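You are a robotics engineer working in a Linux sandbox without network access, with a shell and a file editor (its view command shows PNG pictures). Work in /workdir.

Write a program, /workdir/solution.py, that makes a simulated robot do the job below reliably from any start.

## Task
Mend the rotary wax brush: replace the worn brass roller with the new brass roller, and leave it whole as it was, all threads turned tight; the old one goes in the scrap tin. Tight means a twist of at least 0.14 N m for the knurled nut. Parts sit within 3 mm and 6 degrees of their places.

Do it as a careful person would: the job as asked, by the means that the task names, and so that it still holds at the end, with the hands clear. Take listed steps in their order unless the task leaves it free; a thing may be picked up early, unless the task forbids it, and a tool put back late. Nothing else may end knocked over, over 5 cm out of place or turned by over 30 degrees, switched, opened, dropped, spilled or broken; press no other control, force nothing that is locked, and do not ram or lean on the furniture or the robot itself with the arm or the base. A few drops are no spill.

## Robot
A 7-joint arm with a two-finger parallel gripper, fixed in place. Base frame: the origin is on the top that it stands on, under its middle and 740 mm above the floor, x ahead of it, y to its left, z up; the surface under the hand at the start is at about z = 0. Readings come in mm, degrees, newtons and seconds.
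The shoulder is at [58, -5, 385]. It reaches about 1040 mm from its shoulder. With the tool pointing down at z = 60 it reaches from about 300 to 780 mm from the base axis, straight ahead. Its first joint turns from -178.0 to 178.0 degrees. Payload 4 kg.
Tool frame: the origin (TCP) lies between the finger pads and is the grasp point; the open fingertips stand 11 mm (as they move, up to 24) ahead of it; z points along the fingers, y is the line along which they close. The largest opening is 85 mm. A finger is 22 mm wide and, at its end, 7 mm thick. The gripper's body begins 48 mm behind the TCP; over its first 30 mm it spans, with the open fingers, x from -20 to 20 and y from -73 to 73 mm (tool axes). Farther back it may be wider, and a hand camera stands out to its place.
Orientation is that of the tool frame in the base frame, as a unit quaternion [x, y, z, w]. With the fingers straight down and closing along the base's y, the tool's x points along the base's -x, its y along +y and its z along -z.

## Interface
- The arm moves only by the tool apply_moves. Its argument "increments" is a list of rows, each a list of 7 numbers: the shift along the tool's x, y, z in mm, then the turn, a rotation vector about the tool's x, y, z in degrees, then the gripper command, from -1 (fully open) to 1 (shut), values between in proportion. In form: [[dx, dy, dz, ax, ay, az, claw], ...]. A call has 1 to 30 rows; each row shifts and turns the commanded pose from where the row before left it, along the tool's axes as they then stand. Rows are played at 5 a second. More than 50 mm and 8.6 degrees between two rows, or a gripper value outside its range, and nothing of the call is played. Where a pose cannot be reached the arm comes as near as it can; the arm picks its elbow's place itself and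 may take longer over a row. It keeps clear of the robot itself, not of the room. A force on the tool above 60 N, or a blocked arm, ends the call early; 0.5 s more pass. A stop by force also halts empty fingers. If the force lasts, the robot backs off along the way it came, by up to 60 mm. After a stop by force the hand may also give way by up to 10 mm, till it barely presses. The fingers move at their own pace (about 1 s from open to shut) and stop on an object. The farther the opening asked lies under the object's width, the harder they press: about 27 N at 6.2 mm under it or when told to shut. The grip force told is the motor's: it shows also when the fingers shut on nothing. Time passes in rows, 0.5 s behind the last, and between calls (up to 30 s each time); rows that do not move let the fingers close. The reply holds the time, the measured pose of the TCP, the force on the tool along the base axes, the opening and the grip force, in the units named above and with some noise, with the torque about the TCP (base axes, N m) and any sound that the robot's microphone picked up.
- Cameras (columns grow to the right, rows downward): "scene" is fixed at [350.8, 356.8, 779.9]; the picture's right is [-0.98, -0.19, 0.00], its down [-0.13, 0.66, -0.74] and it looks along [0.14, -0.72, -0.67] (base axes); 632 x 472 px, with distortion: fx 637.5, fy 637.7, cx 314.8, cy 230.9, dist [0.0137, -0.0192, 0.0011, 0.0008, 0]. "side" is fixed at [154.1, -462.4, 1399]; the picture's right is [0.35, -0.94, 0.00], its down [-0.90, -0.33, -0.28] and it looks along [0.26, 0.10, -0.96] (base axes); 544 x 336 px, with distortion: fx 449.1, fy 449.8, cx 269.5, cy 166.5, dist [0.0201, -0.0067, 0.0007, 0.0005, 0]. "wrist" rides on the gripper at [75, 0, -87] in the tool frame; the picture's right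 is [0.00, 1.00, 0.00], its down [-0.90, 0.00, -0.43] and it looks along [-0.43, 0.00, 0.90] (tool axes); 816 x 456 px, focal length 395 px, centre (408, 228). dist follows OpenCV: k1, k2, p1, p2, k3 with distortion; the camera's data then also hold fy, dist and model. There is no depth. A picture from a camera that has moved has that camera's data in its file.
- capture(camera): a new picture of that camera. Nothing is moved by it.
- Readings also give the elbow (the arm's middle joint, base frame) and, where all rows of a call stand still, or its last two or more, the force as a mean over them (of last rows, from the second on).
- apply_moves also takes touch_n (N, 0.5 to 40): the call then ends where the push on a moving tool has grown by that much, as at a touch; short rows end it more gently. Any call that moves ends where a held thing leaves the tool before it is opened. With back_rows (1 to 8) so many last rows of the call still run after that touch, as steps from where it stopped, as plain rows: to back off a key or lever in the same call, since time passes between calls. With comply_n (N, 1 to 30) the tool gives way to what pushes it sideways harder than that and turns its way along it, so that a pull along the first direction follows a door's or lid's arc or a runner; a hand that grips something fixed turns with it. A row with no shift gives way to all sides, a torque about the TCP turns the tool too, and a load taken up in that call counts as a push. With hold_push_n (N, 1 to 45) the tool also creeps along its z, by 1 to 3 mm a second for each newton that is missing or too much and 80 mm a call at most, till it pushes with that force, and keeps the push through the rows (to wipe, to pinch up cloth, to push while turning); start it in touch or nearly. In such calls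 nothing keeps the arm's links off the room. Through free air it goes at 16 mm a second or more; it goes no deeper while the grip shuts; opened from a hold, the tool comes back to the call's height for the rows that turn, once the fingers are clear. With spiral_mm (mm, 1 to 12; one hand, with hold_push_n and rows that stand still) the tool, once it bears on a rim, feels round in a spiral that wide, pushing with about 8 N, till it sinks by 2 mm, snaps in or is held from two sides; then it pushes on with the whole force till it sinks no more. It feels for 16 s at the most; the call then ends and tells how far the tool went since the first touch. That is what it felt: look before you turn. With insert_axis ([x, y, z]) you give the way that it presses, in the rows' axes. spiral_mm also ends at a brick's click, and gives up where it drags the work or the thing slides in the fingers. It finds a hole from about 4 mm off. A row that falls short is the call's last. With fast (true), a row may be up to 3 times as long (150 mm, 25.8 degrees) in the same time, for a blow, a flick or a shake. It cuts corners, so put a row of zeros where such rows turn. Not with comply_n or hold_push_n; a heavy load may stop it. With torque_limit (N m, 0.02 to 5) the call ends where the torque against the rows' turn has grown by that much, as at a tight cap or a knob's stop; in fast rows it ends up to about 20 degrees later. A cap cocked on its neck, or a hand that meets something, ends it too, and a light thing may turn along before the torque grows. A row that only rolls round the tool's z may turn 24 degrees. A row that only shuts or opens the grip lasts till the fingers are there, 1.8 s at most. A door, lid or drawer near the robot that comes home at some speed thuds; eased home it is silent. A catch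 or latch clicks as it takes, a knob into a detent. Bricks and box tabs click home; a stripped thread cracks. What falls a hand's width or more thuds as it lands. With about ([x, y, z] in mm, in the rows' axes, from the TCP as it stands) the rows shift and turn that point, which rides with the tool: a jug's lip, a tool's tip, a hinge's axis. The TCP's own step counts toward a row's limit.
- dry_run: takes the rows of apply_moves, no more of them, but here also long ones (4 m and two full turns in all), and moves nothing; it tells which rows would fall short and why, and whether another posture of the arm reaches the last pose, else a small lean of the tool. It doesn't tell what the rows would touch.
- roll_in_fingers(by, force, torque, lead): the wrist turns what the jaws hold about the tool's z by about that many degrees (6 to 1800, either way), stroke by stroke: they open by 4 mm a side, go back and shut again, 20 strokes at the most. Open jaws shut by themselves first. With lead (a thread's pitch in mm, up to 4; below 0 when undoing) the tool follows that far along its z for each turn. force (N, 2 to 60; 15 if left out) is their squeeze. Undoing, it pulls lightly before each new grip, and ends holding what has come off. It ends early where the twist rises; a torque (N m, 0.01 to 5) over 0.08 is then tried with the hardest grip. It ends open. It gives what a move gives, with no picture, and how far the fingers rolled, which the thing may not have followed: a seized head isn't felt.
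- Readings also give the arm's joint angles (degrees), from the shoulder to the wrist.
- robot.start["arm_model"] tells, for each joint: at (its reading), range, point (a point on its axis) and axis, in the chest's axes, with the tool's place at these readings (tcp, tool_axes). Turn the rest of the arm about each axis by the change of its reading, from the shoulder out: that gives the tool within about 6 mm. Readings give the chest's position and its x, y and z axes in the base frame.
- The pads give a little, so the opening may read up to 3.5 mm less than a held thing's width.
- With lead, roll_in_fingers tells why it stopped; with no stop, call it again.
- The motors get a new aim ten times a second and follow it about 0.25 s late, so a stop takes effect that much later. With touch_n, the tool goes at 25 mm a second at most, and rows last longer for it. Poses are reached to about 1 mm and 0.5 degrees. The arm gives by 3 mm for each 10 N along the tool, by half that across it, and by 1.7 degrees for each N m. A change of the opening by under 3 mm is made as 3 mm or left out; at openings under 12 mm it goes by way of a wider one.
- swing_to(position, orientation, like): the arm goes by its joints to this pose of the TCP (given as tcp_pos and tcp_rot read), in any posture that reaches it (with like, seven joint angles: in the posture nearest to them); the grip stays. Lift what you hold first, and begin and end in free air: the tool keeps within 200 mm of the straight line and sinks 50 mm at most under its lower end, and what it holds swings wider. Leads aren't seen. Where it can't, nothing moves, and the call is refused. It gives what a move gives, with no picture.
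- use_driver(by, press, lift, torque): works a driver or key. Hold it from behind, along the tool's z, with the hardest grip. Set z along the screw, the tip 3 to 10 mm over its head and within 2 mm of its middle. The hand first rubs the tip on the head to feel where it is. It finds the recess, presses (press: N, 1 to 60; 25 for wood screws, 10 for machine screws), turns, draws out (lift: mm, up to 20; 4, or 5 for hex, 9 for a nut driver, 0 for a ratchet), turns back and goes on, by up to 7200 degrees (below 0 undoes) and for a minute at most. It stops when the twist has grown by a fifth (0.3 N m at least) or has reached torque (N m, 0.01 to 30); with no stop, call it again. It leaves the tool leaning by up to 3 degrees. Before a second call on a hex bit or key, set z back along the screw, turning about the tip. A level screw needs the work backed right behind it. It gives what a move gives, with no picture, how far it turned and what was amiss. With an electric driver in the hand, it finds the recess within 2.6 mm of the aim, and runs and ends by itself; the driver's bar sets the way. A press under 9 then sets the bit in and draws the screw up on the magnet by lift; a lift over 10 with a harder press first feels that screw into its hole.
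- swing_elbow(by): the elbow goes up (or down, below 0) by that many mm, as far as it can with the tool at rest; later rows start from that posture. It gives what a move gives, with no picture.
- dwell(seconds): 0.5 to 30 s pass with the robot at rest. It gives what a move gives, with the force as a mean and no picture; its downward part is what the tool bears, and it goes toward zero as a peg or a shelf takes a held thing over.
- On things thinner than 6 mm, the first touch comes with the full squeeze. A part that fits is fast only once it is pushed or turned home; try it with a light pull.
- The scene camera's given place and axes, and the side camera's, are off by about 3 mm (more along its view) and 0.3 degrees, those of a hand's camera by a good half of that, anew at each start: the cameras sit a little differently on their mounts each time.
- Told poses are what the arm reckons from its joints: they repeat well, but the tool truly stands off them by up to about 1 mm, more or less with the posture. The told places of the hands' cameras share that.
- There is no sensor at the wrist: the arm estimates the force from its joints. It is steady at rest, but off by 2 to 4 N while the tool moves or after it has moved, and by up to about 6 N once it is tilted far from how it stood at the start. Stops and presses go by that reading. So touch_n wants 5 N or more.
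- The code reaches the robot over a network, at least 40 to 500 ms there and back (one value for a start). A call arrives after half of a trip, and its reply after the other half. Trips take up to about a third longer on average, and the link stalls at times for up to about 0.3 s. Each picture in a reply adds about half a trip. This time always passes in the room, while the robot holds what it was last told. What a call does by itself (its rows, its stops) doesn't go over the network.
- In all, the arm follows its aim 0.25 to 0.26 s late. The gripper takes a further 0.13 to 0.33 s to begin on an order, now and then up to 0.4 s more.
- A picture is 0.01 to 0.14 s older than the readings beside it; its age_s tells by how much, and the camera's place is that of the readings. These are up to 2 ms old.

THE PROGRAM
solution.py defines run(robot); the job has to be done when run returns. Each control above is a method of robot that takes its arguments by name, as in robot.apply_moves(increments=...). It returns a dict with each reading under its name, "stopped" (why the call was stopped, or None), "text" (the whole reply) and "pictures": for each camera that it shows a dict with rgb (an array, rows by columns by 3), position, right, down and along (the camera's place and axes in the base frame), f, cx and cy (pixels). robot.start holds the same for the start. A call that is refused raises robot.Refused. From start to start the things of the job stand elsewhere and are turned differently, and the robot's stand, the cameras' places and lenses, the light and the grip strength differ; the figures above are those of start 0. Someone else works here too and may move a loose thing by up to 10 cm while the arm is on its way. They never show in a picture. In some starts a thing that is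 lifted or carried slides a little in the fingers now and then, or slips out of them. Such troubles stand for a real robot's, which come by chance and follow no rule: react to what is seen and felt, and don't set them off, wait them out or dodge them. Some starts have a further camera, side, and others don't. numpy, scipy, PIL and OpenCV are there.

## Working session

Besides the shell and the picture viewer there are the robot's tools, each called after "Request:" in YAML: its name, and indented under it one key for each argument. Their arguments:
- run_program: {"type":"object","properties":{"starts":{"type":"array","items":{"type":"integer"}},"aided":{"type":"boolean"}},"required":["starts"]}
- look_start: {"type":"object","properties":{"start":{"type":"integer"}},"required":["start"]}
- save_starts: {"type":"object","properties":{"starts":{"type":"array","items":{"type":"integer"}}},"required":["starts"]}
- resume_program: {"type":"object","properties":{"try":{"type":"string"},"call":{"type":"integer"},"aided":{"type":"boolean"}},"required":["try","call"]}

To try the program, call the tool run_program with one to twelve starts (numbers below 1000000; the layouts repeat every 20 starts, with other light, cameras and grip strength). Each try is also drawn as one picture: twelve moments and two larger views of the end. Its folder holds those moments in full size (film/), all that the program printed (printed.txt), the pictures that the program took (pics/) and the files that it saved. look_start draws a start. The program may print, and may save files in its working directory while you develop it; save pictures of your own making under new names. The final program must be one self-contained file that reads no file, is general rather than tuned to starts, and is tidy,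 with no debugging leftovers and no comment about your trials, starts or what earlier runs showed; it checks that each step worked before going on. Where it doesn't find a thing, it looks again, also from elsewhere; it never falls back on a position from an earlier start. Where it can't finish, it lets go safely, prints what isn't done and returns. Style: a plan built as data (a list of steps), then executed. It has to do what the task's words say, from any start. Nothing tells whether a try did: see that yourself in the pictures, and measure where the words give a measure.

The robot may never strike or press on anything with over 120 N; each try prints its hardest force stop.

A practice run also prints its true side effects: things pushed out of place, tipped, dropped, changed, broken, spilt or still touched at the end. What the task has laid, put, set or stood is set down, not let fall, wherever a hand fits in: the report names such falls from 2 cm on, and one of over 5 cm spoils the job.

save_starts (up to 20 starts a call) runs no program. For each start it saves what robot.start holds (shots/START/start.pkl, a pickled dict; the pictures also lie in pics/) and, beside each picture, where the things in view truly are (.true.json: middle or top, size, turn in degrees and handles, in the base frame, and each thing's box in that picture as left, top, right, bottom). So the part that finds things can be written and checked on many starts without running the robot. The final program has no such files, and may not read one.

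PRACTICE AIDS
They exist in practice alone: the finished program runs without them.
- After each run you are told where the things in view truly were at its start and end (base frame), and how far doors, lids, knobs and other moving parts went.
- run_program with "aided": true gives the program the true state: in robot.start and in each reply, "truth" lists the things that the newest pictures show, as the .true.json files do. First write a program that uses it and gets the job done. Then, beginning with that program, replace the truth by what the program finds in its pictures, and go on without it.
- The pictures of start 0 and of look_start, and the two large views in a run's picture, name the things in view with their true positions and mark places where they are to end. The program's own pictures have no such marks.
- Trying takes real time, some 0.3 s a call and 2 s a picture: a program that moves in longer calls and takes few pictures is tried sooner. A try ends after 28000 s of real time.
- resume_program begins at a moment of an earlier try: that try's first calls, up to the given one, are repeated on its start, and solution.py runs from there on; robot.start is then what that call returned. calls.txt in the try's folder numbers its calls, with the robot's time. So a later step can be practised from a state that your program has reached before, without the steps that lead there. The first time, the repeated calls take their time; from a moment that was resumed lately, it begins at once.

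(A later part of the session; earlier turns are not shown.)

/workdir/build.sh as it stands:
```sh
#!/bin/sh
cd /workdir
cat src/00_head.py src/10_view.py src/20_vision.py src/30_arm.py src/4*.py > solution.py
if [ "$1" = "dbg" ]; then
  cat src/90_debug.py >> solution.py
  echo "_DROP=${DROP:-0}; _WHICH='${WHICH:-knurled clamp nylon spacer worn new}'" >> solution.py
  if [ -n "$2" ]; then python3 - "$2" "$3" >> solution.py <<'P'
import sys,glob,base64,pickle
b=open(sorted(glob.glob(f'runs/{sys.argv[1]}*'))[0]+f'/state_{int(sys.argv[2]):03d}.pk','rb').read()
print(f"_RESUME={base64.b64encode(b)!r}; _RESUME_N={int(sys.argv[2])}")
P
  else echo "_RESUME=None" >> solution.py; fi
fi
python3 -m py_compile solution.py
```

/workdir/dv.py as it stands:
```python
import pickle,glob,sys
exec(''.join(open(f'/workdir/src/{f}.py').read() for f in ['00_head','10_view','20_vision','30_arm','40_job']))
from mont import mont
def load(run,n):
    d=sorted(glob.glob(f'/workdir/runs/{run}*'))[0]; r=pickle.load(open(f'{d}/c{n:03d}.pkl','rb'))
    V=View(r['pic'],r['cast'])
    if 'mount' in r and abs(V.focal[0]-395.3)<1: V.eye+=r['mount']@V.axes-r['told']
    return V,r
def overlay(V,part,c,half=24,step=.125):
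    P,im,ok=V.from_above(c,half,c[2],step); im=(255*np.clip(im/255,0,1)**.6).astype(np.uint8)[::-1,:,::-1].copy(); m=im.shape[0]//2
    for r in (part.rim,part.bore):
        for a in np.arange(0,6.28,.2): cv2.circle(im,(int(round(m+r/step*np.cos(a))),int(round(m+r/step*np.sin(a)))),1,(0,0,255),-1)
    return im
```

```bash
cd /workdir && cat src/90_debug.py; cat lg.py; cat t10.py; ls runs | tail -30
```

```text
# ---- development hooks (never part of the final file)
import pickle as _pk, sys as _sys, time as _time
_run = run
_SHORT = {'new brass roller': 'new', 'brush spacer': 'spacer', 'nylon roller': 'nylon', 'clamp collar': 'collar', 'knurled nut': 'nut', 'worn brass roller': 'worn', 'brush handle': 'handle', 'scrap tin': 'tin'}
class _Proxy:
    def __init__(s, r):
        s._r = r; s.start = r.start; s.Refused = r.Refused; s.n = 0; s.log = open('log.txt', 'w'); s.job = None; s.seen = {}
        s.rng = np.random.default_rng(int(abs(r.start['tcp_pos'][0] * 1000 + np.asarray(r.start['pictures']['wrist']['rgb']).sum())))
    def maybe_drop(s, f, name, kw, who):
        j = s.job
        if not (_DROP and name == 'apply_moves' and j.held and j.arm.claw == kw['increments'][-1][6] and len(kw['increments']) >= 2 and 'recover' not in who and s.rng.random() < _DROP and j.held.name.split()[0] in _WHICH):
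            return f(**kw)
        rows = [list(r) for r in kw['increments']]; k = int(s.rng.integers(0, len(rows) - 1)); rows = rows[:k + 4]
        for r in rows[k:]: r[6] = 1 - 2 * (j.held.width + 14) / 85
        f(**dict(kw, increments=rows)); f(increments=[[0] * 6 + [rows[-1][6]]] * 3)
        rep = dict(f(increments=[[0] * 6 + [j.arm.claw]])); rep['stopped'] = 'the held thing left the tool'
        s.log.write(f"   # FORCED DROP {j.held.name} in {who} row {k}/{len(kw['increments'])}\n"); print('   forced drop', j.held.name, 'call', s.n + 1, who, rep['tcp_pos'])
        return rep
    def __getattr__(s, name):
        f = getattr(s._r, name)
        def call(**kw):
            who = []; fr = _sys._getframe(1)
            while fr and fr.f_code.co_name not in ('run',): who.append(fr.f_code.co_name); fr = fr.f_back
            who = '/'.join(w for w in reversed(who) if w not in ('wrapped', 'call', 'take', 'put_aside', 'take_level', 'look'))
            try: rep = s.maybe_drop(f, name, kw, who)
            except s.Refused as e:
                print('   REFUSED', name, who, e); s.log.write(f'REFUSED {name} {who} {e}\n'); raise
            s.n += 1
            ex = [l for l in rep['text'].split('\n') if not l.startswith(('t:', 'tcp_', 'ft_force', 'moment', 'opening', 'grasp_force', 'joint angles', 'elbow', 'chest', 'joints allow', 'mean force', 'stops so far'))]
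            ex = [l.split('; the commanded pose')[0].replace('the force on the tool changed by as much as was asked', 'TOUCH') for l in ex]
            if name == 'roll_in_fingers' and rep['stopped']: ex.append(rep['stopped'][:60])
            k = {a: (len(b) if a == 'increments' else np.round(b, 2).tolist() if a != 'camera' else b) for a, b in kw.items() if a not in ('like', 'orientation')}
            if name == 'capture':
                j = s.job
                _pk.dump({'pic': rep['pictures'][kw['camera']], 'truth': rep.get('truth'), 'who': who, 'tcp': j.arm.place, 'axes': j.arm.axes, 'told': j.told_error, 'mount': j.mount, 'cast': j.cast, 'held': j.held and j.held.name, 'step': s.step, 'axis': j.scene and j.scene.axis}, open(f'c{s.n:03d}.pkl', 'wb'))
                t = {_SHORT[x['name']]: (*map(round, x['centre']), round(x['yaw']), round(x['tilt'])) for x in rep.get('truth') or [] if 'centre' in x and x['name'] in _SHORT}
                new = {a: b for a, b in t.items() if s.seen.get(a) != b}; s.seen.update(t)
                s.log.write(f"{s.n} {who} CAP " + ' '.join(f"{a}({','.join(map(str, b))})" for a, b in new.items()) + '\n')
            else:
                s.log.write(f"{s.n} t{rep.get('t')} {who} {name} {k} p{rep.get('tcp_pos')} F{rep.get('ft_force')} o{rep.get('opening')}/{rep.get('grasp_force')} q{[round(v) for v in rep.get('joint angles',[])]} e{rep.get('elbow',[0]*3)[2]:.0f} a{np.degrees((Rotation.from_quat(rep['tcp_rot']).inv() * Rotation.from_matrix(s.job.arm.axes)).magnitude()):.1f} {ex or ''}\n")
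            s.log.flush()
            return rep
        return call
def _note(*a):
    _P.log.write('   # ' + ' '.join(str(np.round(x, 2).tolist()) if isinstance(x, (np.ndarray, float, np.floating)) else str(x) for x in a) + '\n')
def _spy(name, show, cls=None):
    f = getattr(cls, name) if cls else globals()[name]
    def wrapped(*a, **k):
        r = f(*a, **k); _note(name, *show(a, r)); return r
    if cls: setattr(cls, name, wrapped)
    else: globals()[name] = wrapped
_spy('find_face', lambda a, r: (a[1].name.split()[0], 'near', a[2].round(1), '->', None if r is None else r - a[2]))
_spy('hexagon_turn', lambda a, r: r)
_spy('find_tin', lambda a, r: r or (None,))
_spy('nut_height', lambda a, r: (r,), Job)
_spy('seen_on_shaft', lambda a, r: (a[2].name, None if r is None else r - a[0].scene.axis), Job)
_spy('see_held', lambda a, r: (a[0].firm, a[0].seen_at, a[0].arm.axes @ a[0].offset), Job)
_spy('best_heading', lambda a, r: r, Scene)
_spy('free_spot', lambda a, r: r, Scene)
class _Pickler(_pk.Pickler):
    def persistent_id(s, o):
        if isinstance(o, Part): return 'P' + o.name
        if isinstance(o, Arm): return 'arm'
        if o is Scene: return 'Scene'
def _dump(job):
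    d = {k: v for k, v in vars(job).items() if k not in ('robot', 'arm', 'scene')}
    _Pickler(open(f'state_{_P.n:03d}.pk', 'wb')).dump((_P.step, d, job.scene and vars(job.scene), (job.arm.aim, job.arm.axes, job.arm.claw, job.robot.start.get('arm_model'))))
def run(robot):
    global _P, PLAN
    _P = _Proxy(robot); _P.step = ''; t0 = _time.time()
    init = Job.__init__; first = 0
    if _RESUME:
        import base64, io
        class U(_pk.Unpickler):
            def persistent_load(s, i): return {'P' + p.name: p for p in (NUT, COLLAR, NYLON, SPACER, WORN, NEW)}.get(i)
        step, d, sc, (aim, axes, claw, model) = U(io.BytesIO(base64.b64decode(_RESUME))).load()
        first = [w for w, *_ in PLAN].index(step)
    def wrapped(self, r):
        _P.job = self
        if not _RESUME: return init(self, r)
        r.start = dict(r.start); r.start['arm_model'] = model; r.start.setdefault('chest position', [0, 0, 384.7])
        r.start.setdefault('tcp_pos', aim); r.start.setdefault('tcp_rot', Rotation.from_matrix(axes).as_quat())
        self.robot, self.arm = r, Arm(r); self.arm.aim, self.arm.axes, self.arm.claw = aim, axes, claw
        vars(self).update(d); self.scene = Scene.__new__(Scene); vars(self.scene).update(sc); self.scene.arm = self.arm
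        _P.n = _RESUME_N
        if 'opening' not in r.start: self.arm.reply = r.dwell(seconds=0.5)
    Job.__init__ = wrapped
    def traced(what, f):
        def wrapped(job, *a):
            _P.step = what; _dump(job)
            _P.log.write(f'== {what} (call {_P.n})\n')
            try: return f(job, *a)
            except Exception as e:
                _note('RAISED', type(e).__name__, e); print('   call', _P.n, end=' '); raise
            finally:
                if job.scene: _note('STATE axis', job.scene.axis[:2], 'mount', job.mount, {p.name[:6]: np.round(job.scene.feet[p]).tolist() for p in job.scene.loose()})
        wrapped.__name__ = f.__name__
        return wrapped
    PLAN = [(w, traced(w, f), *a) for w, f, *a in PLAN[first:]]
    _run(_P)
    print('real', round(_time.time() - t0))
import sys,glob,re
run=sys.argv[1]; a=int(sys.argv[2]) if len(sys.argv)>2 else 0; b=int(sys.argv[3]) if len(sys.argv)>3 else 99999
flt=sys.argv[4] if len(sys.argv)>4 else None
n=0
for l in open(sorted(glob.glob(f'/workdir/runs/{run}*'))[0]+'/log.txt'):
    l=l.rstrip()
    m=re.match(r'(\d+) ',l)
    if m: n=int(m.group(1))
    if not a<=n<=b: continue
    l=l.replace("apply_moves {'increments': ","r").replace("'touch_n': ","tn").replace('}','').replace(', ',',').replace('/go/go','/go').replace('/feel/go','/feel').replace("'",'').replace('roll_in_fingers ','')
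    if flt and not re.search(flt,l): continue
    if not flt and ('trim' in l or 'STATE' in l): continue
    if 'out of' not in l and 'swing' not in l: l=re.sub(r" q\[[^]]*\]","",l)
    print(l[:260])
from dv import *
import re
st=pickle.load(open('shots/0/start.pkl','rb')); print(np.round(st['arm_model']['range']).tolist())
for d in sorted(glob.glob('runs/017*')):
    out=[]; prev=None
    for l in open(d+'/log.txt'):
        m=re.match(r'(\d+) t[\d.]+ (\S+) (\w+) .* p\[([^]]*)\] .* q\[([^]]*)\] e(\d+)',l)
        if not m: continue
        q=np.array(eval(m.group(5))); p=np.array(eval(m.group(4)))
        if 'roll' not in m.group(3) and (abs(q[6])>170 or ('out of reach' in l and 'swing_elbow' not in l)): out.append(f"{m.group(1)}:{m.group(2)[-22:]} z{p[2]:.0f} {q.tolist()}{' OOR' if 'out of reach' in l and 'swing_elbow' not in l else ''}")
    print(d[5:],len(out),[o for o in out if 'OOR' in o][:3] or out[:2])
015_start19
015_start22
015_start3
015_start5
015_start7
015_start8
016_start40
016_start41
016_start42
016_start43
016_start44
016_start45
016_start46
016_start47
016_start48
016_start49
016_start50
016_start51
017_start50
017_start52
017_start53
017_start54
017_start55
017_start56
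017_start57
017_start58
017_start59
017_start60
017_start61
017_start62
```

```bash
cd /workdir && ./build.sh dbg && echo ok && df -h /workdir | tail -1 && du -sh runs
```

```text
ok
/dev/vda        252G  8.0G   74G  10% /
6.6G	runs
```

Request:
run_program:
  starts: [63,64,65,66,67,68,69,70,71,72,73,74]
  aided: true

```text
start 63: the program ran to its end; ended at 757 s after 263 calls; force stops 0; side effects: none; picture: runs/018_start63/film.png
truly, at the start (base frame, mm): new brass roller middle [431.0, -180.0, 27.0], turned 24.0 degrees; brush spacer middle [410.0, -325.0, 123.0], turned 135.0 degrees; nylon roller middle [410.0, -325.0, 151.0], turned 135.0 degrees; clamp collar middle [410.0, -325.0, 178.0], turned 135.0 degrees; knurled nut middle [410.0, -325.0, 191.0], turned 135.0 degrees; worn brass roller middle [410.0, -325.0, 95.0], turned 135.0 degrees; scrap tin top [552.0, -452.0, 9.0], turned 135.0 degrees; brush handle middle [410.0, -325.0, 102.0], turned 135.0 degrees
truly, at the end (base frame, mm): new brass roller middle [410.0, -325.0, 95.0], turned 16.0 degrees; brush spacer middle [410.0, -325.0, 123.0], turned 135.0 degrees; nylon roller middle [410.0, -325.0, 151.0], turned 137.0 degrees; clamp collar middle [410.0, -325.0, 178.0], turned 139.0 degrees; knurled nut middle [410.0, -325.0, 191.0], turned 147.0 degrees; worn brass roller middle [550.0, -453.0, 31.0], turned 126.0 degrees; scrap tin top [552.0, -452.0, 9.0], turned 135.0 degrees; brush handle middle [410.0, -325.0, 102.0], turned 137.0 degrees; brush work board middle [410.0, -325.0, 27.0], turned 135.0 degrees; scrap tin middle [552.0, -452.0, 23.0], turned 135.0 degrees; wax brush leaflet middle [234.0, -590.0, 133.0], turned 128.0 degrees
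The brush is mended, its nut is tight and the worn roller is in the tin.
real 1331

start 64: the program ran to its end; ended at 861 s after 283 calls; force stops 0; side effects: none; picture: runs/018_start64/film.png
truly, at the start (base frame, mm): new brass roller middle [352.0, -242.0, 27.0], turned -9.0 degrees; brush spacer middle [481.0, -254.0, 123.0], turned 135.0 degrees; nylon roller middle [481.0, -254.0, 151.0], turned 135.0 degrees; clamp collar middle [481.0, -254.0, 178.0], turned 135.0 degrees; knurled nut middle [481.0, -254.0, 191.0], turned 135.0 degrees; worn brass roller middle [481.0, -254.0, 95.0], turned 135.0 degrees; scrap tin top [622.0, -382.0, 9.0], turned 135.0 degrees; brush handle middle [481.0, -254.0, 102.0], turned 135.0 degrees; brush work board middle [481.0, -254.0, 27.0], turned 135.0 degrees
truly, at the end (base frame, mm): new brass roller middle [481.0, -254.0, 95.0], turned 137.0 degrees; brush spacer middle [481.0, -254.0, 123.0], turned 156.0 degrees; nylon roller middle [481.0, -254.0, 151.0], turned 136.0 degrees; clamp collar middle [482.0, -254.0, 178.0], turned 117.0 degrees; knurled nut middle [481.0, -254.0, 191.0], turned -45.0 degrees; worn brass roller middle [617.0, -383.0, 31.0], turned 116.0 degrees; scrap tin top [622.0, -382.0, 9.0], turned 135.0 degrees; brush handle middle [481.0, -254.0, 102.0], turned 136.0 degrees; brush work board middle [481.0, -254.0, 27.0], turned 135.0 degrees; scrap tin middle [622.0, -382.0, 23.0], turned 135.0 degrees; wax brush leaflet middle [295.0, -501.0, 133.0], turned 151.0 degrees
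The brush is mended, its nut is tight and the worn roller is in the tin.
real 1372

start 65: the program ran to its end; ended at 816 s after 288 calls; force stops 0; side effects: none; picture: runs/018_start65/film.png
truly, at the start (base frame, mm): new brass roller middle [356.0, -26.0, 27.0], turned 80.0 degrees; brush spacer middle [481.0, -255.0, 123.0], turned 135.0 degrees; nylon roller middle [481.0, -255.0, 151.0], turned 135.0 degrees; clamp collar middle [481.0, -255.0, 178.0], turned 135.0 degrees; knurled nut middle [481.0, -255.0, 191.0], turned 135.0 degrees; worn brass roller middle [481.0, -255.0, 95.0], turned 135.0 degrees; scrap tin top [622.0, -382.0, 9.0], turned 135.0 degrees; wax brush leaflet middle [276.0, -498.0, 133.0], turned 126.0 degrees; brush handle middle [481.0, -255.0, 102.0], turned 135.0 degrees; brush work board middle [481.0, -255.0, 27.0], turned 135.0 degrees
truly, at the end (base frame, mm): new brass roller middle [481.0, -254.0, 95.0], turned -106.0 degrees; nylon roller middle [481.0, -254.0, 151.0], turned 16.0 degrees; clamp collar middle [481.0, -255.0, 178.0], turned 117.0 degrees; knurled nut middle [481.0, -254.0, 191.0], turned -47.0 degrees; worn brass roller middle [619.0, -382.0, 31.0], turned 116.0 degrees; scrap tin top [622.0, -382.0, 9.0], turned 135.0 degrees; brush handle middle [481.0, -254.0, 102.0], turned 136.0 degrees; brush work board middle [481.0, -255.0, 27.0], turned 135.0 degrees; scrap tin middle [622.0, -382.0, 23.0], turned 135.0 degrees; wax brush leaflet middle [276.0, -498.0, 133.0], turned 126.0 degrees
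The brush is mended, its nut is tight and the worn roller is in the tin.
real 1347

start 66: the program ran to its end; ended at 790 s after 291 calls; force stops 0; side effects: none; picture: runs/018_start66/film.png
truly, at the start (base frame, mm): new brass roller middle [310.0, -141.0, 27.0], turned 145.0 degrees; nylon roller middle [375.0, -290.0, 151.0], turned 135.0 degrees; clamp collar middle [375.0, -290.0, 178.0], turned 135.0 degrees; knurled nut middle [375.0, -290.0, 191.0], turned 135.0 degrees; worn brass roller middle [375.0, -290.0, 95.0], turned 135.0 degrees; scrap tin top [516.0, -417.0, 9.0], turned 135.0 degrees; wax brush leaflet middle [258.0, -579.0, 133.0], turned 144.0 degrees; brush handle middle [375.0, -290.0, 102.0], turned 135.0 degrees
truly, at the end (base frame, mm): new brass roller middle [375.0, -290.0, 95.0], turned -44.0 degrees; nylon roller middle [375.0, -290.0, 151.0], turned 17.0 degrees; clamp collar middle [375.0, -290.0, 178.0], turned 97.0 degrees; knurled nut middle [375.0, -290.0, 191.0], turned 152.0 degrees; worn brass roller middle [515.0, -416.0, 31.0], turned 96.0 degrees; scrap tin top [516.0, -417.0, 9.0], turned 135.0 degrees; brush handle middle [375.0, -290.0, 102.0], turned 136.0 degrees; brush work board middle [375.0, -290.0, 27.0], turned 135.0 degrees; scrap tin middle [516.0, -417.0, 23.0], turned 135.0 degrees; wax brush leaflet middle [258.0, -579.0, 133.0], turned 144.0 degrees
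The brush is mended, its nut is tight and the worn roller is in the tin.
real 1324

start 67: the program ran to its end; ended at 742 s after 263 calls; force stops 0; side effects: none; picture: runs/018_start67/film.png
truly, at the start (base frame, mm): new brass roller middle [325.0, 694.0, 27.0], turned 41.0 degrees; brush spacer middle [310.0, 430.0, 123.0], turned 90.0 degrees; nylon roller middle [310.0, 430.0, 151.0], turned 90.0 degrees; clamp collar middle [310.0, 430.0, 178.0], turned 90.0 degrees; knurled nut middle [310.0, 430.0, 191.0], turned 90.0 degrees; worn brass roller middle [310.0, 430.0, 95.0], turned 90.0 degrees; scrap tin top [320.0, 240.0, 9.0], turned 90.0 degrees; brush handle middle [310.0, 430.0, 102.0], turned 90.0 degrees; brush work board middle [310.0, 430.0, 27.0], turned 90.0 degrees; scrap tin middle [320.0, 240.0, 23.0], turned 90.0 degrees
truly, at the end (base frame, mm): new brass roller middle [310.0, 430.0, 95.0], turned 31.0 degrees; brush spacer middle [310.0, 430.0, 123.0], turned 112.0 degrees; nylon roller middle [310.0, 430.0, 151.0], turned 91.0 degrees; clamp collar middle [310.0, 430.0, 178.0], turned 132.0 degrees; knurled nut middle [310.0, 430.0, 191.0], turned 40.0 degrees; worn brass roller middle [322.0, 238.0, 31.0], turned 61.0 degrees; scrap tin top [316.0, 240.0, 9.0], turned 90.0 degrees; brush handle middle [310.0, 430.0, 102.0], turned 92.0 degrees; brush work board middle [310.0, 430.0, 27.0], turned 90.0 degrees; scrap tin middle [316.0, 240.0, 23.0], turned 90.0 degrees; wax brush leaflet middle [-7.0, 452.0, 133.0], turned 96.0 degrees
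The brush is mended, its nut is tight and the worn roller is in the tin.
real 1340

start 68: the program ran to its end; ended at 829 s after 259 calls; force stops 0; side effects: none; picture: runs/018_start68/film.png
truly, at the start (base frame, mm): new brass roller middle [396.0, 268.0, 27.0], turned -95.0 degrees; brush spacer middle [520.0, 260.0, 123.0], turned 180.0 degrees; nylon roller middle [520.0, 260.0, 151.0], turned -180.0 degrees; clamp collar middle [520.0, 260.0, 178.0], turned -180.0 degrees; knurled nut middle [520.0, 260.0, 191.0], turned 180.0 degrees; worn brass roller middle [520.0, 260.0, 95.0], turned 180.0 degrees; scrap tin top [710.0, 270.0, 9.0], turned -180.0 degrees; brush handle middle [520.0, 260.0, 102.0], turned -180.0 degrees; brush work board middle [520.0, 260.0, 27.0], turned -180.0 degrees
truly, at the end (base frame, mm): new brass roller middle [520.0, 260.0, 95.0], turned -60.0 degrees; brush spacer middle [520.0, 260.0, 123.0], turned -175.0 degrees; nylon roller middle [520.0, 260.0, 151.0], turned -176.0 degrees; clamp collar middle [520.0, 260.0, 178.0], turned -167.0 degrees; knurled nut middle [520.0, 260.0, 191.0], turned -1.0 degrees; worn brass roller middle [710.0, 267.0, 31.0], turned 161.0 degrees; scrap tin top [710.0, 270.0, 9.0], turned 180.0 degrees; brush handle middle [520.0, 260.0, 102.0], turned -178.0 degrees; brush work board middle [520.0, 260.0, 27.0], turned 180.0 degrees; scrap tin middle [710.0, 270.0, 23.0], turned 180.0 degrees; wax brush leaflet middle [635.0, -26.0, 133.0], turned 172.0 degrees
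The brush is mended, its nut is tight and the worn roller is in the tin.
real 1423

start 69: the program ran to its end; ended at 854 s after 285 calls; force stops 0; side effects: rb brass on the floor; picture: runs/018_start69/film.png
truly, at the start (base frame, mm): new brass roller middle [435.0, -111.0, 27.0], turned -66.0 degrees; brush spacer middle [516.0, -219.0, 123.0], turned 135.0 degrees; nylon roller middle [516.0, -219.0, 151.0], turned 135.0 degrees; clamp collar middle [516.0, -219.0, 178.0], turned 135.0 degrees; knurled nut middle [516.0, -219.0, 191.0], turned 135.0 degrees; worn brass roller middle [516.0, -219.0, 95.0], turned 135.0 degrees; scrap tin top [658.0, -346.0, 9.0], turned 135.0 degrees; wax brush leaflet middle [260.0, -397.0, 133.0], turned 124.0 degrees; brush handle middle [516.0, -219.0, 102.0], turned 135.0 degrees
truly, at the end (base frame, mm): new brass roller middle [-739.0, 235.0, -713.0], turned -43.0 degrees; brush spacer middle [316.0, -112.0, 11.0], turned 176.0 degrees; nylon roller middle [366.0, -204.0, 27.0], turned 138.0 degrees; clamp collar middle [580.0, -155.0, 10.0], turned 156.0 degrees; knurled nut middle [513.0, -87.0, 13.0], turned -178.0 degrees; worn brass roller middle [658.0, -347.0, 31.0], turned 75.0 degrees; scrap tin top [658.0, -346.0, 9.0], turned 135.0 degrees; brush handle middle [516.0, -219.0, 102.0], turned 136.0 degrees; brush work board middle [516.0, -219.0, 27.0], turned 135.0 degrees
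   call 122 While trying to put the worn roller in the tin: the worn brass roller is not in the fingers.
   call 171 While trying to fit the new roller: the new brass roller is not in the fingers.
   call 196 While trying to fit the new roller: the new brass roller is nowhere to be seen.
   call 218 While trying to fit the new roller: the new brass roller is nowhere to be seen.
   call 240 While trying to fit the new roller: the new brass roller is nowhere to be seen.
   call 262 While trying to fit the new roller: the new brass roller is nowhere to be seen.
   call 284 While trying to fit the new roller: the new brass roller is nowhere to be seen.
Not done: fit the new roller; fit the spacer; fit the nylon roller; fit the collar; screw the nut on tight; take the hand away.
real 1041

start 70: the program ran to its end; ended at 776 s after 275 calls; force stops 0; side effects: none; picture: runs/018_start70/film.png
truly, at the start (base frame, mm): new brass roller middle [337.0, -256.0, 27.0], turned -10.0 degrees; nylon roller middle [446.0, -290.0, 151.0], turned 135.0 degrees; clamp collar middle [446.0, -290.0, 178.0], turned 135.0 degrees; knurled nut middle [446.0, -290.0, 191.0], turned 135.0 degrees; worn brass roller middle [446.0, -290.0, 95.0], turned 135.0 degrees; scrap tin top [587.0, -417.0, 9.0], turned 135.0 degrees; wax brush leaflet middle [277.0, -576.0, 133.0], turned 155.0 degrees; brush handle middle [446.0, -290.0, 102.0], turned 135.0 degrees
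truly, at the end (base frame, mm): new brass roller middle [445.0, -290.0, 95.0], turned 137.0 degrees; nylon roller middle [445.0, -290.0, 151.0], turned 135.0 degrees; clamp collar middle [445.0, -289.0, 178.0], turned 98.0 degrees; knurled nut middle [446.0, -290.0, 191.0], turned -45.0 degrees; worn brass roller middle [587.0, -414.0, 31.0], turned 116.0 degrees; scrap tin top [587.0, -417.0, 9.0], turned 135.0 degrees; brush handle middle [446.0, -290.0, 102.0], turned 137.0 degrees; brush work board middle [446.0, -290.0, 27.0], turned 135.0 degrees; scrap tin middle [587.0, -417.0, 23.0], turned 135.0 degrees; wax brush leaflet middle [277.0, -576.0, 133.0], turned 155.0 degrees
The brush is mended, its nut is tight and the worn roller is in the tin.
real 1311

start 71: the program ran to its end; ended at 607 s after 258 calls; force stops 0; side effects: none; picture: runs/018_start71/film.png
truly, at the start (base frame, mm): new brass roller middle [320.0, -112.0, 27.0], turned -53.0 degrees; brush spacer middle [481.0, -184.0, 123.0], turned 135.0 degrees; nylon roller middle [481.0, -184.0, 151.0], turned 135.0 degrees; clamp collar middle [481.0, -184.0, 178.0], turned 135.0 degrees; knurled nut middle [481.0, -184.0, 191.0], turned 135.0 degrees; worn brass roller middle [481.0, -184.0, 95.0], turned 135.0 degrees; scrap tin top [622.0, -311.0, 9.0], turned 135.0 degrees; wax brush leaflet middle [276.0, -413.0, 133.0], turned 136.0 degrees; brush handle middle [481.0, -184.0, 102.0], turned 135.0 degrees; brush work board middle [481.0, -184.0, 27.0], turned 135.0 degrees
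truly, at the end (base frame, mm): new brass roller middle [480.0, -184.0, 95.0], turned 137.0 degrees; brush spacer middle [481.0, -184.0, 123.0], turned 136.0 degrees; nylon roller middle [481.0, -184.0, 151.0], turned 135.0 degrees; clamp collar middle [481.0, -184.0, 178.0], turned 86.0 degrees; knurled nut middle [364.0, -297.0, 8.0], turned -116.0 degrees; worn brass roller middle [621.0, -311.0, 31.0], turned 96.0 degrees; scrap tin top [622.0, -311.0, 9.0], turned 135.0 degrees; brush handle middle [481.0, -184.0, 102.0], turned 136.0 degrees; brush work board middle [481.0, -184.0, 27.0], turned 135.0 degrees; scrap tin middle [622.0, -311.0, 23.0], turned 135.0 degrees; wax brush leaflet middle [276.0, -413.0, 133.0], turned 136.0 degrees
   call 34 While trying to unscrew the nut and set it aside: the knurled nut is not in the fingers.
   call 251 While trying to screw the nut on tight: the hand cannot get at the knurled nut.
   call 253 While trying to screw the nut on tight: the hand cannot get at the knurled nut.
   call 254 While trying to screw the nut on tight: the hand cannot get at the knurled nut.
   call 255 While trying to screw the nut on tight: the hand cannot get at the knurled nut.
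   call 256 While trying to screw the nut on tight: the hand cannot get at the knurled nut.
   call 257 While trying to screw the nut on tight: the hand cannot get at the knurled nut.
Not done: screw the nut on tight; take the hand away.
real 934

start 72: the program ran to its end; ended at 840 s after 303 calls; force stops 0; side effects: none; picture: runs/018_start72/film.png
truly, at the start (base frame, mm): new brass roller middle [112.0, -240.0, 27.0], turned 109.0 degrees; brush spacer middle [10.0, -420.0, 123.0], turned 90.0 degrees; nylon roller middle [10.0, -420.0, 151.0], turned 90.0 degrees; clamp collar middle [10.0, -420.0, 178.0], turned 90.0 degrees; knurled nut middle [10.0, -420.0, 191.0], turned 90.0 degrees; worn brass roller middle [10.0, -420.0, 95.0], turned 90.0 degrees; scrap tin top [20.0, -610.0, 9.0], turned 90.0 degrees; wax brush leaflet middle [-276.0, -331.0, 133.0], turned 82.0 degrees; brush handle middle [10.0, -420.0, 102.0], turned 90.0 degrees; brush work board middle [10.0, -420.0, 27.0], turned 90.0 degrees
truly, at the end (base frame, mm): new brass roller middle [10.0, -420.0, 95.0], turned -89.0 degrees; nylon roller middle [10.0, -420.0, 151.0], turned -89.0 degrees; clamp collar middle [10.0, -420.0, 178.0], turned -55.0 degrees; knurled nut middle [10.0, -420.0, 191.0], turned 100.0 degrees; worn brass roller middle [17.0, -610.0, 31.0], turned 91.0 degrees; scrap tin top [20.0, -610.0, 9.0], turned 90.0 degrees; brush handle middle [10.0, -420.0, 102.0], turned 91.0 degrees; brush work board middle [10.0, -420.0, 27.0], turned 90.0 degrees; scrap tin middle [20.0, -610.0, 23.0], turned 90.0 degrees; wax brush leaflet middle [-276.0, -331.0, 133.0], turned 82.0 degrees
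The brush is mended, its nut is tight and the worn roller is in the tin.
real 1338

start 73: the program ran to its end; ended at 953 s after 367 calls; force stops 0; side effects: none; picture: runs/018_start73/film.png
truly, at the start (base frame, mm): new brass roller middle [377.0, -225.0, 27.0], turned 20.0 degrees; brush spacer middle [481.0, -254.0, 123.0], turned 135.0 degrees; nylon roller middle [481.0, -254.0, 151.0], turned 135.0 degrees; clamp collar middle [481.0, -254.0, 178.0], turned 135.0 degrees; knurled nut middle [481.0, -254.0, 191.0], turned 135.0 degrees; worn brass roller middle [481.0, -254.0, 95.0], turned 135.0 degrees; scrap tin top [622.0, -382.0, 9.0], turned 135.0 degrees; brush handle middle [481.0, -254.0, 102.0], turned 135.0 degrees; brush work board middle [481.0, -254.0, 27.0], turned 135.0 degrees
truly, at the end (base frame, mm): new brass roller middle [481.0, -255.0, 95.0], turned -100.0 degrees; brush spacer middle [481.0, -254.0, 123.0], turned 21.0 degrees; nylon roller middle [481.0, -255.0, 151.0], turned 138.0 degrees; clamp collar middle [481.0, -254.0, 178.0], turned 107.0 degrees; knurled nut middle [481.0, -255.0, 191.0], turned -45.0 degrees; worn brass roller middle [614.0, -383.0, 31.0], turned 115.0 degrees; scrap tin top [622.0, -382.0, 9.0], turned 135.0 degrees; brush handle middle [481.0, -255.0, 102.0], turned 136.0 degrees; brush work board middle [481.0, -254.0, 27.0], turned 135.0 degrees; wax brush leaflet middle [251.0, -388.0, 133.0], turned 135.0 degrees; scrap tin middle [622.0, -382.0, 23.0], turned 135.0 degrees
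   call 104 While trying to take the spacer off: the spacer is not in the fingers.
   call 207 While trying to fit the new roller: the new brass roller does not go down the shaft.
The brush is mended, its nut is tight and the worn roller is in the tin.
real 1600

start 74: the program ran to its end; ended at 776 s after 263 calls; force stops 0; side effects: none; picture: runs/018_start74/film.png
truly, at the start (base frame, mm): new brass roller middle [308.0, 378.0, 27.0], turned -78.0 degrees; brush spacer middle [470.0, 310.0, 123.0], turned 180.0 degrees; nylon roller middle [470.0, 310.0, 151.0], turned -180.0 degrees; clamp collar middle [470.0, 310.0, 178.0], turned -180.0 degrees; knurled nut middle [470.0, 310.0, 191.0], turned 180.0 degrees; worn brass roller middle [470.0, 310.0, 95.0], turned 180.0 degrees; scrap tin top [660.0, 320.0, 9.0], turned -180.0 degrees; wax brush leaflet middle [377.0, 47.0, 133.0], turned 178.0 degrees
truly, at the end (base frame, mm): new brass roller middle [470.0, 310.0, 95.0], turned -119.0 degrees; brush spacer middle [470.0, 310.0, 123.0], turned 179.0 degrees; nylon roller middle [470.0, 310.0, 151.0], turned 122.0 degrees; clamp collar middle [470.0, 311.0, 178.0], turned 121.0 degrees; knurled nut middle [470.0, 310.0, 191.0], turned 118.0 degrees; worn brass roller middle [659.0, 319.0, 31.0], turned -159.0 degrees; scrap tin top [660.0, 320.0, 9.0], turned -180.0 degrees; brush handle middle [470.0, 310.0, 102.0], turned -179.0 degrees; brush work board middle [470.0, 310.0, 27.0], turned 180.0 degrees; scrap tin middle [660.0, 320.0, 23.0], turned -180.0 degrees; wax brush leaflet middle [377.0, 47.0, 133.0], turned 178.0 degrees
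The brush is mended, its nut is tight and the worn roller is in the tin.
real 1331
```

```bash
cd /workdir && python3 lg.py 018_start69 108 176
```

```text
108 t357.0 scrap/review/overviews/go r6 p[316.1,-106.9,322.9] F[1.8,1.1,1.9] o51.6/0.0 e792 a0.1
109 t368.7 scrap/review/overviews/swing swing_to {position: [548.65,-288.76,400.0] p[548.3,-288.2,400.0] F[0.3,0.5,0.7] o51.6/0.0 q[-39,35,-1,61,-14,83,85] e731 a145.5
110 t369.5 scrap/review/overviews/swing/go r1 p[549.3,-289.4,399.8] F[0.5,-0.7,1.4] o51.6/0.0 q[-39,35,-1,61,-14,83,85] e729 a0.3
111 scrap/review/overviews CAP
   # find_tin [656.0,-347.5,40.0] 135.0
   # best_heading 30.0 43.27
112 t372.3 scrap/lift_off/fingers r1 p[549.4,-289.5,399.9] F[0.6,-0.8,1.4] o70.8/0.1 e729 a0.3
113 t374.1 scrap/lift_off/travel/go r6 p[516.6,-220.0,400.0] F[0.4,0.7,2.3] o70.8/0.0 e778 a0.4
114 t375.5 scrap/lift_off/travel/go r4 p[516.4,-220.0,261.6] F[0.7,1.8,2.1] o70.8/0.0 e737 a0.4
115 t376.6 scrap/lift_off/go r2 p[516.4,-220.1,189.8] F[0.2,0.2,0.8] o70.8/0.1 e696 a0.4
116 scrap/lift_off CAP
   # seen_on_shaft worn brass roller [-0.25,-0.3,117.0]
117 t377.6 scrap/lift_off/reach_round/go r1 p[516.3,-219.9,190.0] F[0.2,0.3,1.1] o70.8/0.1 e697 a0.3
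118 t381.4 scrap/lift_off/reach_round/feel r16,tn7.0 p[516.5,-219.9,112.4] F[-0.1,0.9,2.3] o70.8/0.1 e635 a0.4
121 t385.3 scrap/lift_off/shut_on/fingers r1 p[516.2,-219.3,113.0] F[-0.2,-0.1,2.6] o53.6/29.4 e635 a0.4
122 t387.8 scrap/lift_off/pull_off/feel r29,tn25.0 p[516.0,-219.1,162.9] F[0.8,0.3,1.2] o44.8/0.1 e677 a0.5 [stopped in row 10: the held thing left the tool]
   # RAISED Trouble the worn brass roller is not in the fingers
123 t389.2 recover/note_loss/let_go/fingers r1 p[516.1,-219.2,162.9] F[0.6,0.3,1.3] o70.0/0.2 e677 a0.0
124 t393.9 recover/go r20,tn25.0 p[516.5,-219.0,262.1] F[1.2,1.6,1.8] o70.0/0.1 e738 a0.2
== put the worn roller in the tin (call 124)
125 t395.2 scrap/review/overviews/go r2 p[516.9,-218.3,322.5] F[-0.4,-0.8,2.4] o70.0/0.0 e760 a0.2
126 t397.9 scrap/review/overviews/swing swing_to {position: [547.88,-290.22,400.0] p[548.1,-289.9,399.8] F[0.0,1.7,1.6] o70.0/0.0 q[-39,35,-1,61,-15,83,85] e730 a28.6
127 t398.8 scrap/review/overviews/swing/go r1 p[547.9,-291.0,400.6] F[0.9,-0.1,1.4] o70.0/0.1 q[-39,35,-1,60,-15,83,85] e729 a0.1
128 scrap/review/overviews CAP worn(516,-219,95,135,0)
   # find_tin [656.5,-347.0,40.0] 135.0
129 t401.4 scrap/locate/fingers r1 p[547.9,-290.6,400.2] F[1.3,0.0,0.7] o84.8/0.0 e731 a0.3
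   # best_heading 70.0 43.09
130 t403.4 scrap/locate/travel/go r7 p[516.9,-219.1,400.8] F[-1.0,0.0,0.3] o84.8/0.0 e715 a0.5
131 t404.8 scrap/locate/travel/go r4 p[516.4,-219.4,261.7] F[0.7,0.3,2.0] o84.8/0.0 e672 a0.2
132 scrap/locate CAP
   # seen_on_shaft worn brass roller [0.0,-0.33,117.0]
   # best_heading 70.0 44.0
133 t406.3 scrap/lift_off/fingers r1 p[516.3,-219.3,261.8] F[0.9,0.3,1.8] o70.0/0.0 e672 a0.1
134 t407.1 scrap/lift_off/travel/go r1 p[516.3,-219.3,261.8] F[0.9,0.4,1.7] o70.0/0.0 e672 a0.1
135 t408.1 scrap/lift_off/go r2 p[516.0,-220.0,189.7] F[0.8,1.2,2.4] o70.0/0.0 e635 a0.2
136 scrap/lift_off CAP
   # seen_on_shaft worn brass roller [-0.29,-0.04,117.0]
137 t409.2 scrap/lift_off/reach_round/go r1 p[516.1,-220.1,190.2] F[0.9,0.5,1.4] o70.0/0.1 e637 a0.1
138 t413.0 scrap/lift_off/reach_round/feel r16,tn7.0 p[515.9,-219.9,112.6] F[0.8,1.4,1.7] o70.0/0.1 e588 a0.1
141 t416.6 scrap/lift_off/shut_on/fingers r1 p[516.1,-218.9,113.1] F[-0.2,0.3,0.9] o53.6/29.3 e589 a0.2
142 t423.0 scrap/lift_off/pull_off/feel r29,tn25.0 p[516.4,-218.6,257.4] F[-0.5,0.2,-0.8] o53.6/29.1 e671 a0.1
143 scrap/see_held CAP worn(517,-219,239,135,0)
   # find_face worn near [516.4,-218.8,261.3] -> [-0.02,0.04,0.72]
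   # see_held True [402.46,327.4] [-0.01,0.12,40.1]
   # best_heading 10.0 31.1
144 t425.5 scrap/travel/go r8 p[656.5,-346.6,257.3] F[-0.7,1.8,3.1] o53.6/29.5 e680 a0.2
145 t427.1 scrap/travel/go r4 p[657.1,-346.6,100.4] F[-0.5,2.4,1.6] o53.6/29.5 e584 a0.3
146 t429.5 scrap/set_down/feel r9,tn7.0 p[656.8,-347.1,57.2] F[1.0,1.3,2.9] o53.6/29.3 e547 a0.3
147 t432.4 scrap/set_down/feel r9,tn6.0 p[658.1,-347.2,49.1] F[0.5,2.0,3.7] o53.6/29.3 e539 a0.3 [stopped in row 9: TOUCH]
148 t433.6 scrap/set_down/let_go/fingers r1 p[657.4,-346.7,49.0] F[-0.5,0.0,3.0] o69.6/0.1 e539 a0.0
149 t434.8 scrap/set_down/go r3 p[657.2,-346.0,99.5] F[-0.2,-0.8,1.8] o69.6/0.1 e582 a0.3
150 scrap/set_down CAP worn(658,-347,31,75,0)
151 t436.9 scrap/review/overviews/go r6 p[656.0,-346.8,322.1] F[1.4,1.6,1.4] o69.6/0.1 e704 a0.2
153 t440.4 scrap/review/overviews/swing swing_to {position: [548.14,-289.73,400.0] p[547.6,-289.9,400.2] F[0.4,1.2,1.0] o69.6/0.1 q[-38,35,1,61,-16,83,86] e730 a42.7
154 t441.2 scrap/review/overviews/swing/go r1 p[548.8,-289.9,399.6] F[0.8,-2.0,1.4] o69.6/0.1 q[-38,35,1,61,-16,83,86] e730 a0.3
155 scrap/review/overviews CAP
   # find_tin [655.5,-346.5,40.0] 135.0
== fit the new roller (call 155)
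156 t443.6 fit/pick_up/fingers r1 p[548.6,-290.0,400.1] F[1.2,-1.2,1.1] o70.0/0.1 e731 a0.3
   # best_heading 70.0 30.39
   # best_heading 50.0 43.26
   # best_heading 80.0 43.21
   # best_heading -130.0 31.91
157 t446.0 fit/pick_up/travel/go r9 p[519.9,-245.3,400.4] F[1.1,-0.1,1.2] o70.0/0.0 e777 a0.5
158 t448.5 fit/pick_up/travel/go r9 p[492.3,-200.4,399.9] F[1.1,1.3,1.5] o70.0/0.1 e791 a0.2
159 t450.9 fit/pick_up/travel/go r9 p[464.0,-156.2,400.0] F[0.9,-0.4,0.9] o70.0/0.0 e792 a0.3
160 t453.3 fit/pick_up/travel/go r9 p[436.1,-111.1,399.8] F[2.0,-0.8,1.8] o70.0/0.1 e737 a0.4
161 t455.5 fit/pick_up/travel/go r8 p[437.0,-111.5,99.4] F[0.7,1.2,0.6] o69.6/0.0 e592 a0.3
163 fit/pick_up CAP
164 t457.6 fit/pick_up/reach_round/go r1 p[435.1,-110.6,100.6] F[2.6,1.2,0.4] o70.0/0.0 e593 a0.3
165 t460.4 fit/pick_up/reach_round/feel r11,tn7.0 p[434.8,-110.1,45.5] F[0.9,0.1,-0.4] o69.6/0.0 e549 a0.3
166 fit/pick_up CAP
167 t462.2 fit/pick_up/shut_on/fingers r1 p[435.0,-110.0,46.0] F[0.8,0.5,0.5] o53.6/24.1 e550 a0.3
168 fit/pick_up/see_held CAP new(434,-111,27,-66,0)
   # find_face new near [435.2,-111.1,49.0] -> [-0.5,0.33,0.03]
   # see_held True [402.24,326.15] [0.35,0.75,41.0]
169 t463.5 fit/pick_up/go r2 p[435.0,-110.0,61.1] F[0.9,0.4,-1.9] o53.6/24.9 e562 a0.3
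170 fit/see_held CAP new(434,-111,42,-66,0)
   # find_face new near [434.7,-110.7,64.1] -> [-0.11,0.36,0.35]
   # see_held True [402.25,326.13] [0.45,0.39,41.0]
   # hexagon_turn 54.47 0.6
   # best_heading -108.77 42.06
171 t465.5 fit/travel/go r5 p[434.5,-110.3,257.9] F[0.7,-0.4,1.3] o44.8/0.1 e691 a0.4 [heard: thud,stopped in row 5: the held thing left the tool]
   # RAISED Trouble the new brass roller is not in the fingers
172 t466.9 recover/note_loss/let_go/fingers r1 p[434.5,-110.3,257.7] F[0.7,-0.5,1.1] o70.8/0.1 e691 a0.1
173 t467.8 recover/go r1,tn25.0 p[434.2,-110.4,262.3] F[1.5,1.0,0.3] o70.8/0.0 e693 a0.1
== fit the new roller (call 173)
174 t469.0 fit/locate/fingers r1 p[434.1,-110.4,262.3] F[1.8,0.8,0.4] o85.2/0.1 e693 a0.1 [heard: thud]
175 t470.0 fit/locate/overviews/go r2 p[434.5,-110.1,323.3] F[1.1,0.9,-0.6] o85.2/0.1 e718 a0.3
176 t472.3 fit/locate/overviews/swing swing_to {position: [436.09,-111.01,400.0] p[436.3,-111.5,400.1] F[0.3,0.9,-0.6] o85.2/0.0 q[-6,18,2,87,12,84,-130] e784 a25.0
```

```bash
cd /workdir && python3 lg.py 018_start71 24 60; echo ......; python3 lg.py 018_start71 245 258
```

```text
24 t95.5 unscrew/roll {by: -1800,force: 30,torque: 0.8,lead: -1.25 p[481.7,-184.3,212.3] F[0.0,-1.4,0.8] o44.8/0.0 e678 a149.7 [fingers rolled: -750.0,strokes: 5]
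25 t96.4 unscrew/over_nut/go r1 p[481.4,-183.7,212.3] F[0.3,-1.0,0.2] o44.8/0.0 e675 a0.4
26 unscrew/over_nut/nut_height CAP spacer(481,-184,123,136,0) nylon(481,-184,151,136,0) collar(481,-184,178,136,0) nut(481,-184,194,165,0) worn(481,-184,95,136,0) handle(481,-184,102,136,0)
   # find_face knurled near [481.1,-183.7,202.2] -> [0.77,-0.17,-2.42]
   # nut_height 185.8
27 t97.7 unscrew/over_nut/go r1 p[481.4,-184.0,212.4] F[-0.6,-0.2,-0.1] o44.8/0.0 e672 a0.2
28 t169.7 unscrew/roll {by: -1800,force: 30,torque: 0.8,lead: -1.25 p[480.8,-184.1,214.6] F[-1.0,-1.5,-0.1] o44.8/0.1 e682 a0.5 [fingers rolled: -720.0,strokes: 5]
29 t170.6 unscrew/over_nut/go r1 p[480.7,-184.2,214.5] F[-0.4,-1.3,0.2] o44.8/0.0 e679 a0.2
30 unscrew/over_nut/nut_height CAP nut(481,-184,196,163,0)
   # find_face knurled near [481.1,-183.7,202.2] -> [-0.05,-0.04,0.6]
   # nut_height 187.78
31 t171.9 unscrew/over_nut/go r1 p[480.6,-184.6,213.6] F[-0.1,-0.8,1.6] o44.8/0.1 e672 a0.3
33 t242.1 unscrew/roll {by: -1800,force: 30,torque: 0.8,lead: -1.25 p[480.4,-184.0,221.0] F[0.0,-2.0,0.1] o29.4/41.7 e667 a0.6 [fingers rolled: -720.0,strokes: 5,stopped: it has come off its thread and is still held,it has come off its thread and is still held
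34 t243.9 unscrew/pull_off/feel r5,tn25.0 p[480.3,-184.2,242.7] F[-0.6,-1.4,-0.2] o29.4/0.1 e665 a0.1
   # RAISED Trouble the knurled nut is not in the fingers
35 t245.2 recover/note_loss/let_go/fingers r1 p[480.5,-184.1,242.7] F[-0.7,-1.4,-0.1] o46.1/0.0 e665 a0.1 [heard: thud,thud]
36 t246.9 recover/go r5,tn25.0 p[480.3,-184.0,262.2] F[1.4,-1.0,-1.4] o46.1/0.0 e667 a0.1
== unscrew the nut and set it aside (call 36)
37 t248.6 locate/fingers r1 p[480.3,-184.0,262.2] F[1.4,-0.9,-1.4] o85.1/0.2 e667 a0.1
   # best_heading -150.0 43.99
38 t251.2 locate/travel/go r9 p[481.1,-184.5,262.8] F[-2.5,0.3,0.9] o84.8/0.0 e689 a0.1
39 t253.3 locate/travel/go/raise_elbow swing_elbow {by: 74.91 p[480.2,-183.8,262.6] F[-1.5,-0.5,1.2] o85.1/0.2 q[-38,33,-22,92,11,62,151] e738 a0.2 [out of reach,approached as far as the arm can: row 1]
40 t255.8 locate/travel/go r9 p[480.0,-183.6,262.3] F[-1.8,-1.2,1.3] o84.8/0.0 e746 a0.2
41 t258.3 locate/travel/go r9 p[480.4,-183.7,262.7] F[-0.6,-0.9,-0.8] o84.8/0.1 e762 a0.3
42 t260.7 locate/travel/go r8 p[480.2,-184.3,262.5] F[0.1,-0.5,1.7] o84.8/0.0 e773 a0.2
43 t263.0 locate/travel/go r8 p[480.6,-183.2,262.0] F[-0.2,-1.1,-0.1] o84.8/0.0 e763 a0.3
44 t265.3 locate/travel/go r8 p[480.2,-184.5,262.7] F[0.4,-1.2,1.0] o84.8/0.1 e682 a0.4
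45 t267.7 locate/travel/go/raise_elbow swing_elbow {by: 81.38 p[479.9,-184.2,262.6] F[0.8,-2.1,0.9] o84.8/0.0 q[8,32,20,100,21,54,-107] e739 a0.2 [out of reach,approached as far as the arm can: row 1]
46 t270.0 locate/travel/go r8 p[480.7,-184.0,262.5] F[0.8,-1.8,3.8] o85.1/0.1 e639 a0.3
47 locate CAP nut(364,-297,8,-116,180)
   # seen_on_shaft knurled nut None
   # seen_on_shaft knurled nut None
48 t271.5 locate/overviews/go r2 p[480.3,-184.2,322.5] F[2.5,-1.1,-0.2] o85.1/0.0 e662 a0.3
49 t273.7 locate/overviews/swing swing_to {position: [480.29,-184.13,400.0] p[479.9,-184.6,400.3] F[1.6,-0.4,-0.2] o85.1/0.0 q[-15,26,0,76,13,86,-122] e763 a29.3
50 t274.6 locate/overviews/swing/go r1 p[480.9,-183.4,399.9] F[1.4,-1.0,-0.1] o85.1/0.1 q[-15,26,0,75,13,86,-122] e762 a0.1
51 locate/overviews CAP
== take the collar off (call 51)
   # best_heading -80.0 43.86
52 t277.2 lift_off/fingers r1 p[480.4,-183.7,399.2] F[1.3,-1.2,0.9] o56.0/0.1 e762 a0.2
53 t279.1 lift_off/travel/go r6 p[480.9,-179.3,399.8] F[0.2,-0.3,0.8] o56.0/0.1 e772 a0.3
54 t280.8 lift_off/travel/go r5 p[480.3,-176.6,400.0] F[1.5,-2.5,1.9] o56.0/0.0 e790 a0.1
55 t282.3 lift_off/travel/go r4 p[479.7,-177.0,261.2] F[0.9,-1.7,2.4] o56.0/0.0 e753 a0.2
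56 t283.2 lift_off/go r1 p[480.0,-176.9,229.5] F[-0.1,-1.9,2.0] o56.0/0.0 e738 a0.2
57 lift_off CAP
   # seen_on_shaft clamp collar [-0.0,-0.2,183.0]
58 t284.5 lift_off/reach_round/go r1 p[479.5,-176.9,229.2] F[0.1,-2.1,2.3] o56.0/0.0 e738 a0.2
59 t286.4 lift_off/reach_round/feel r6,tn7.0 p[479.8,-177.0,199.2] F[1.3,-1.3,2.8] o56.0/0.1 e721 a0.3
......
246 t592.4 fit/slide_down/feel r8,tn9.0 p[485.7,-177.8,205.9] F[1.1,-2.8,1.7] o39.7/30.6 e649 a0.2
247 t594.8 fit/slide_down/feel r8,tn7.0 p[486.2,-177.9,199.9] F[0.0,-3.9,3.0] o39.7/30.4 e646 a0.2 [stopped in row 8: TOUCH]
248 t596.1 fit/let_go/fingers r1 p[486.2,-177.9,199.8] F[0.1,-3.9,2.6] o57.0/0.0 e646 a0.0
249 t597.2 fit/go r2 p[485.5,-177.9,225.0] F[2.1,-2.5,-0.2] o57.0/0.0 e659 a0.1
250 fit CAP collar(481,-184,178,86,0)
   # seen_on_shaft clamp collar [0.28,-0.0,183.0]
== screw the nut on tight (call 250)
251 t598.8 tighten/start_nut/pick_up/fingers r1 p[485.6,-177.9,224.6] F[2.1,-2.5,-0.2] o45.4/0.0 e659 a0.1
   # best_heading 40.0 -358.1
   # best_heading 40.0 -446.01
   # best_heading -140.0 -429.05
   # best_heading -150.0 -426.69
   # RAISED Trouble the hand cannot get at the knurled nut
252 t601.1 recover/go r8,tn25.0 p[485.6,-177.8,261.9] F[1.1,-2.6,-0.3] o45.4/0.0 e676 a0.1
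== screw the nut on tight (call 252)
253 t602.0 tighten/start_nut/pick_up/fingers r1 p[485.5,-177.8,261.5] F[1.1,-2.6,-0.4] o45.4/0.1 e676 a0.1
   # best_heading 40.0 -358.05
   # best_heading 40.0 -445.96
   # best_heading -140.0 -429.0
   # best_heading -150.0 -426.74
   # RAISED Trouble the hand cannot get at the knurled nut
== screw the nut on tight (call 253)
254 t603.0 tighten/start_nut/pick_up/fingers r1 p[485.6,-177.8,261.6] F[1.1,-2.6,-0.4] o45.4/0.0 e676 a0.1
   # best_heading 40.0 -358.05
   # best_heading 40.0 -445.96
   # best_heading -140.0 -429.0
   # best_heading -150.0 -426.74
   # RAISED Trouble the hand cannot get at the knurled nut
== screw the nut on tight (call 254)
255 t603.9 tighten/start_nut/pick_up/fingers r1 p[485.5,-177.8,261.6] F[1.1,-2.6,-0.4] o45.4/0.1 e676 a0.1
   # best_heading 40.0 -358.05
   # best_heading 40.0 -445.96
   # best_heading -140.0 -429.0
   # best_heading -150.0 -426.74
   # RAISED Trouble the hand cannot get at the knurled nut
== screw the nut on tight (call 255)
256 t604.9 tighten/start_nut/pick_up/fingers r1 p[485.5,-177.8,261.6] F[1.1,-2.6,-0.4] o45.4/0.0 e676 a0.1
   # best_heading 40.0 -358.05
   # best_heading 40.0 -445.96
   # best_heading -140.0 -429.0
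   # best_heading -150.0 -426.74
   # RAISED Trouble the hand cannot get at the knurled nut
== screw the nut on tight (call 256)
257 t605.8 tighten/start_nut/pick_up/fingers r1 p[485.5,-177.8,261.6] F[1.1,-2.6,-0.4] o45.4/0.1 e676 a0.1
   # best_heading 40.0 -358.05
   # best_heading 40.0 -445.96
   # best_heading -140.0 -429.0
   # best_heading -150.0 -426.74
   # RAISED Trouble the hand cannot get at the knurled nut
258 t607.3 give_up/withdraw/go r4 p[485.5,-177.9,322.7] F[1.8,-2.3,0.8] o45.4/0.1 e699 a0.1
```

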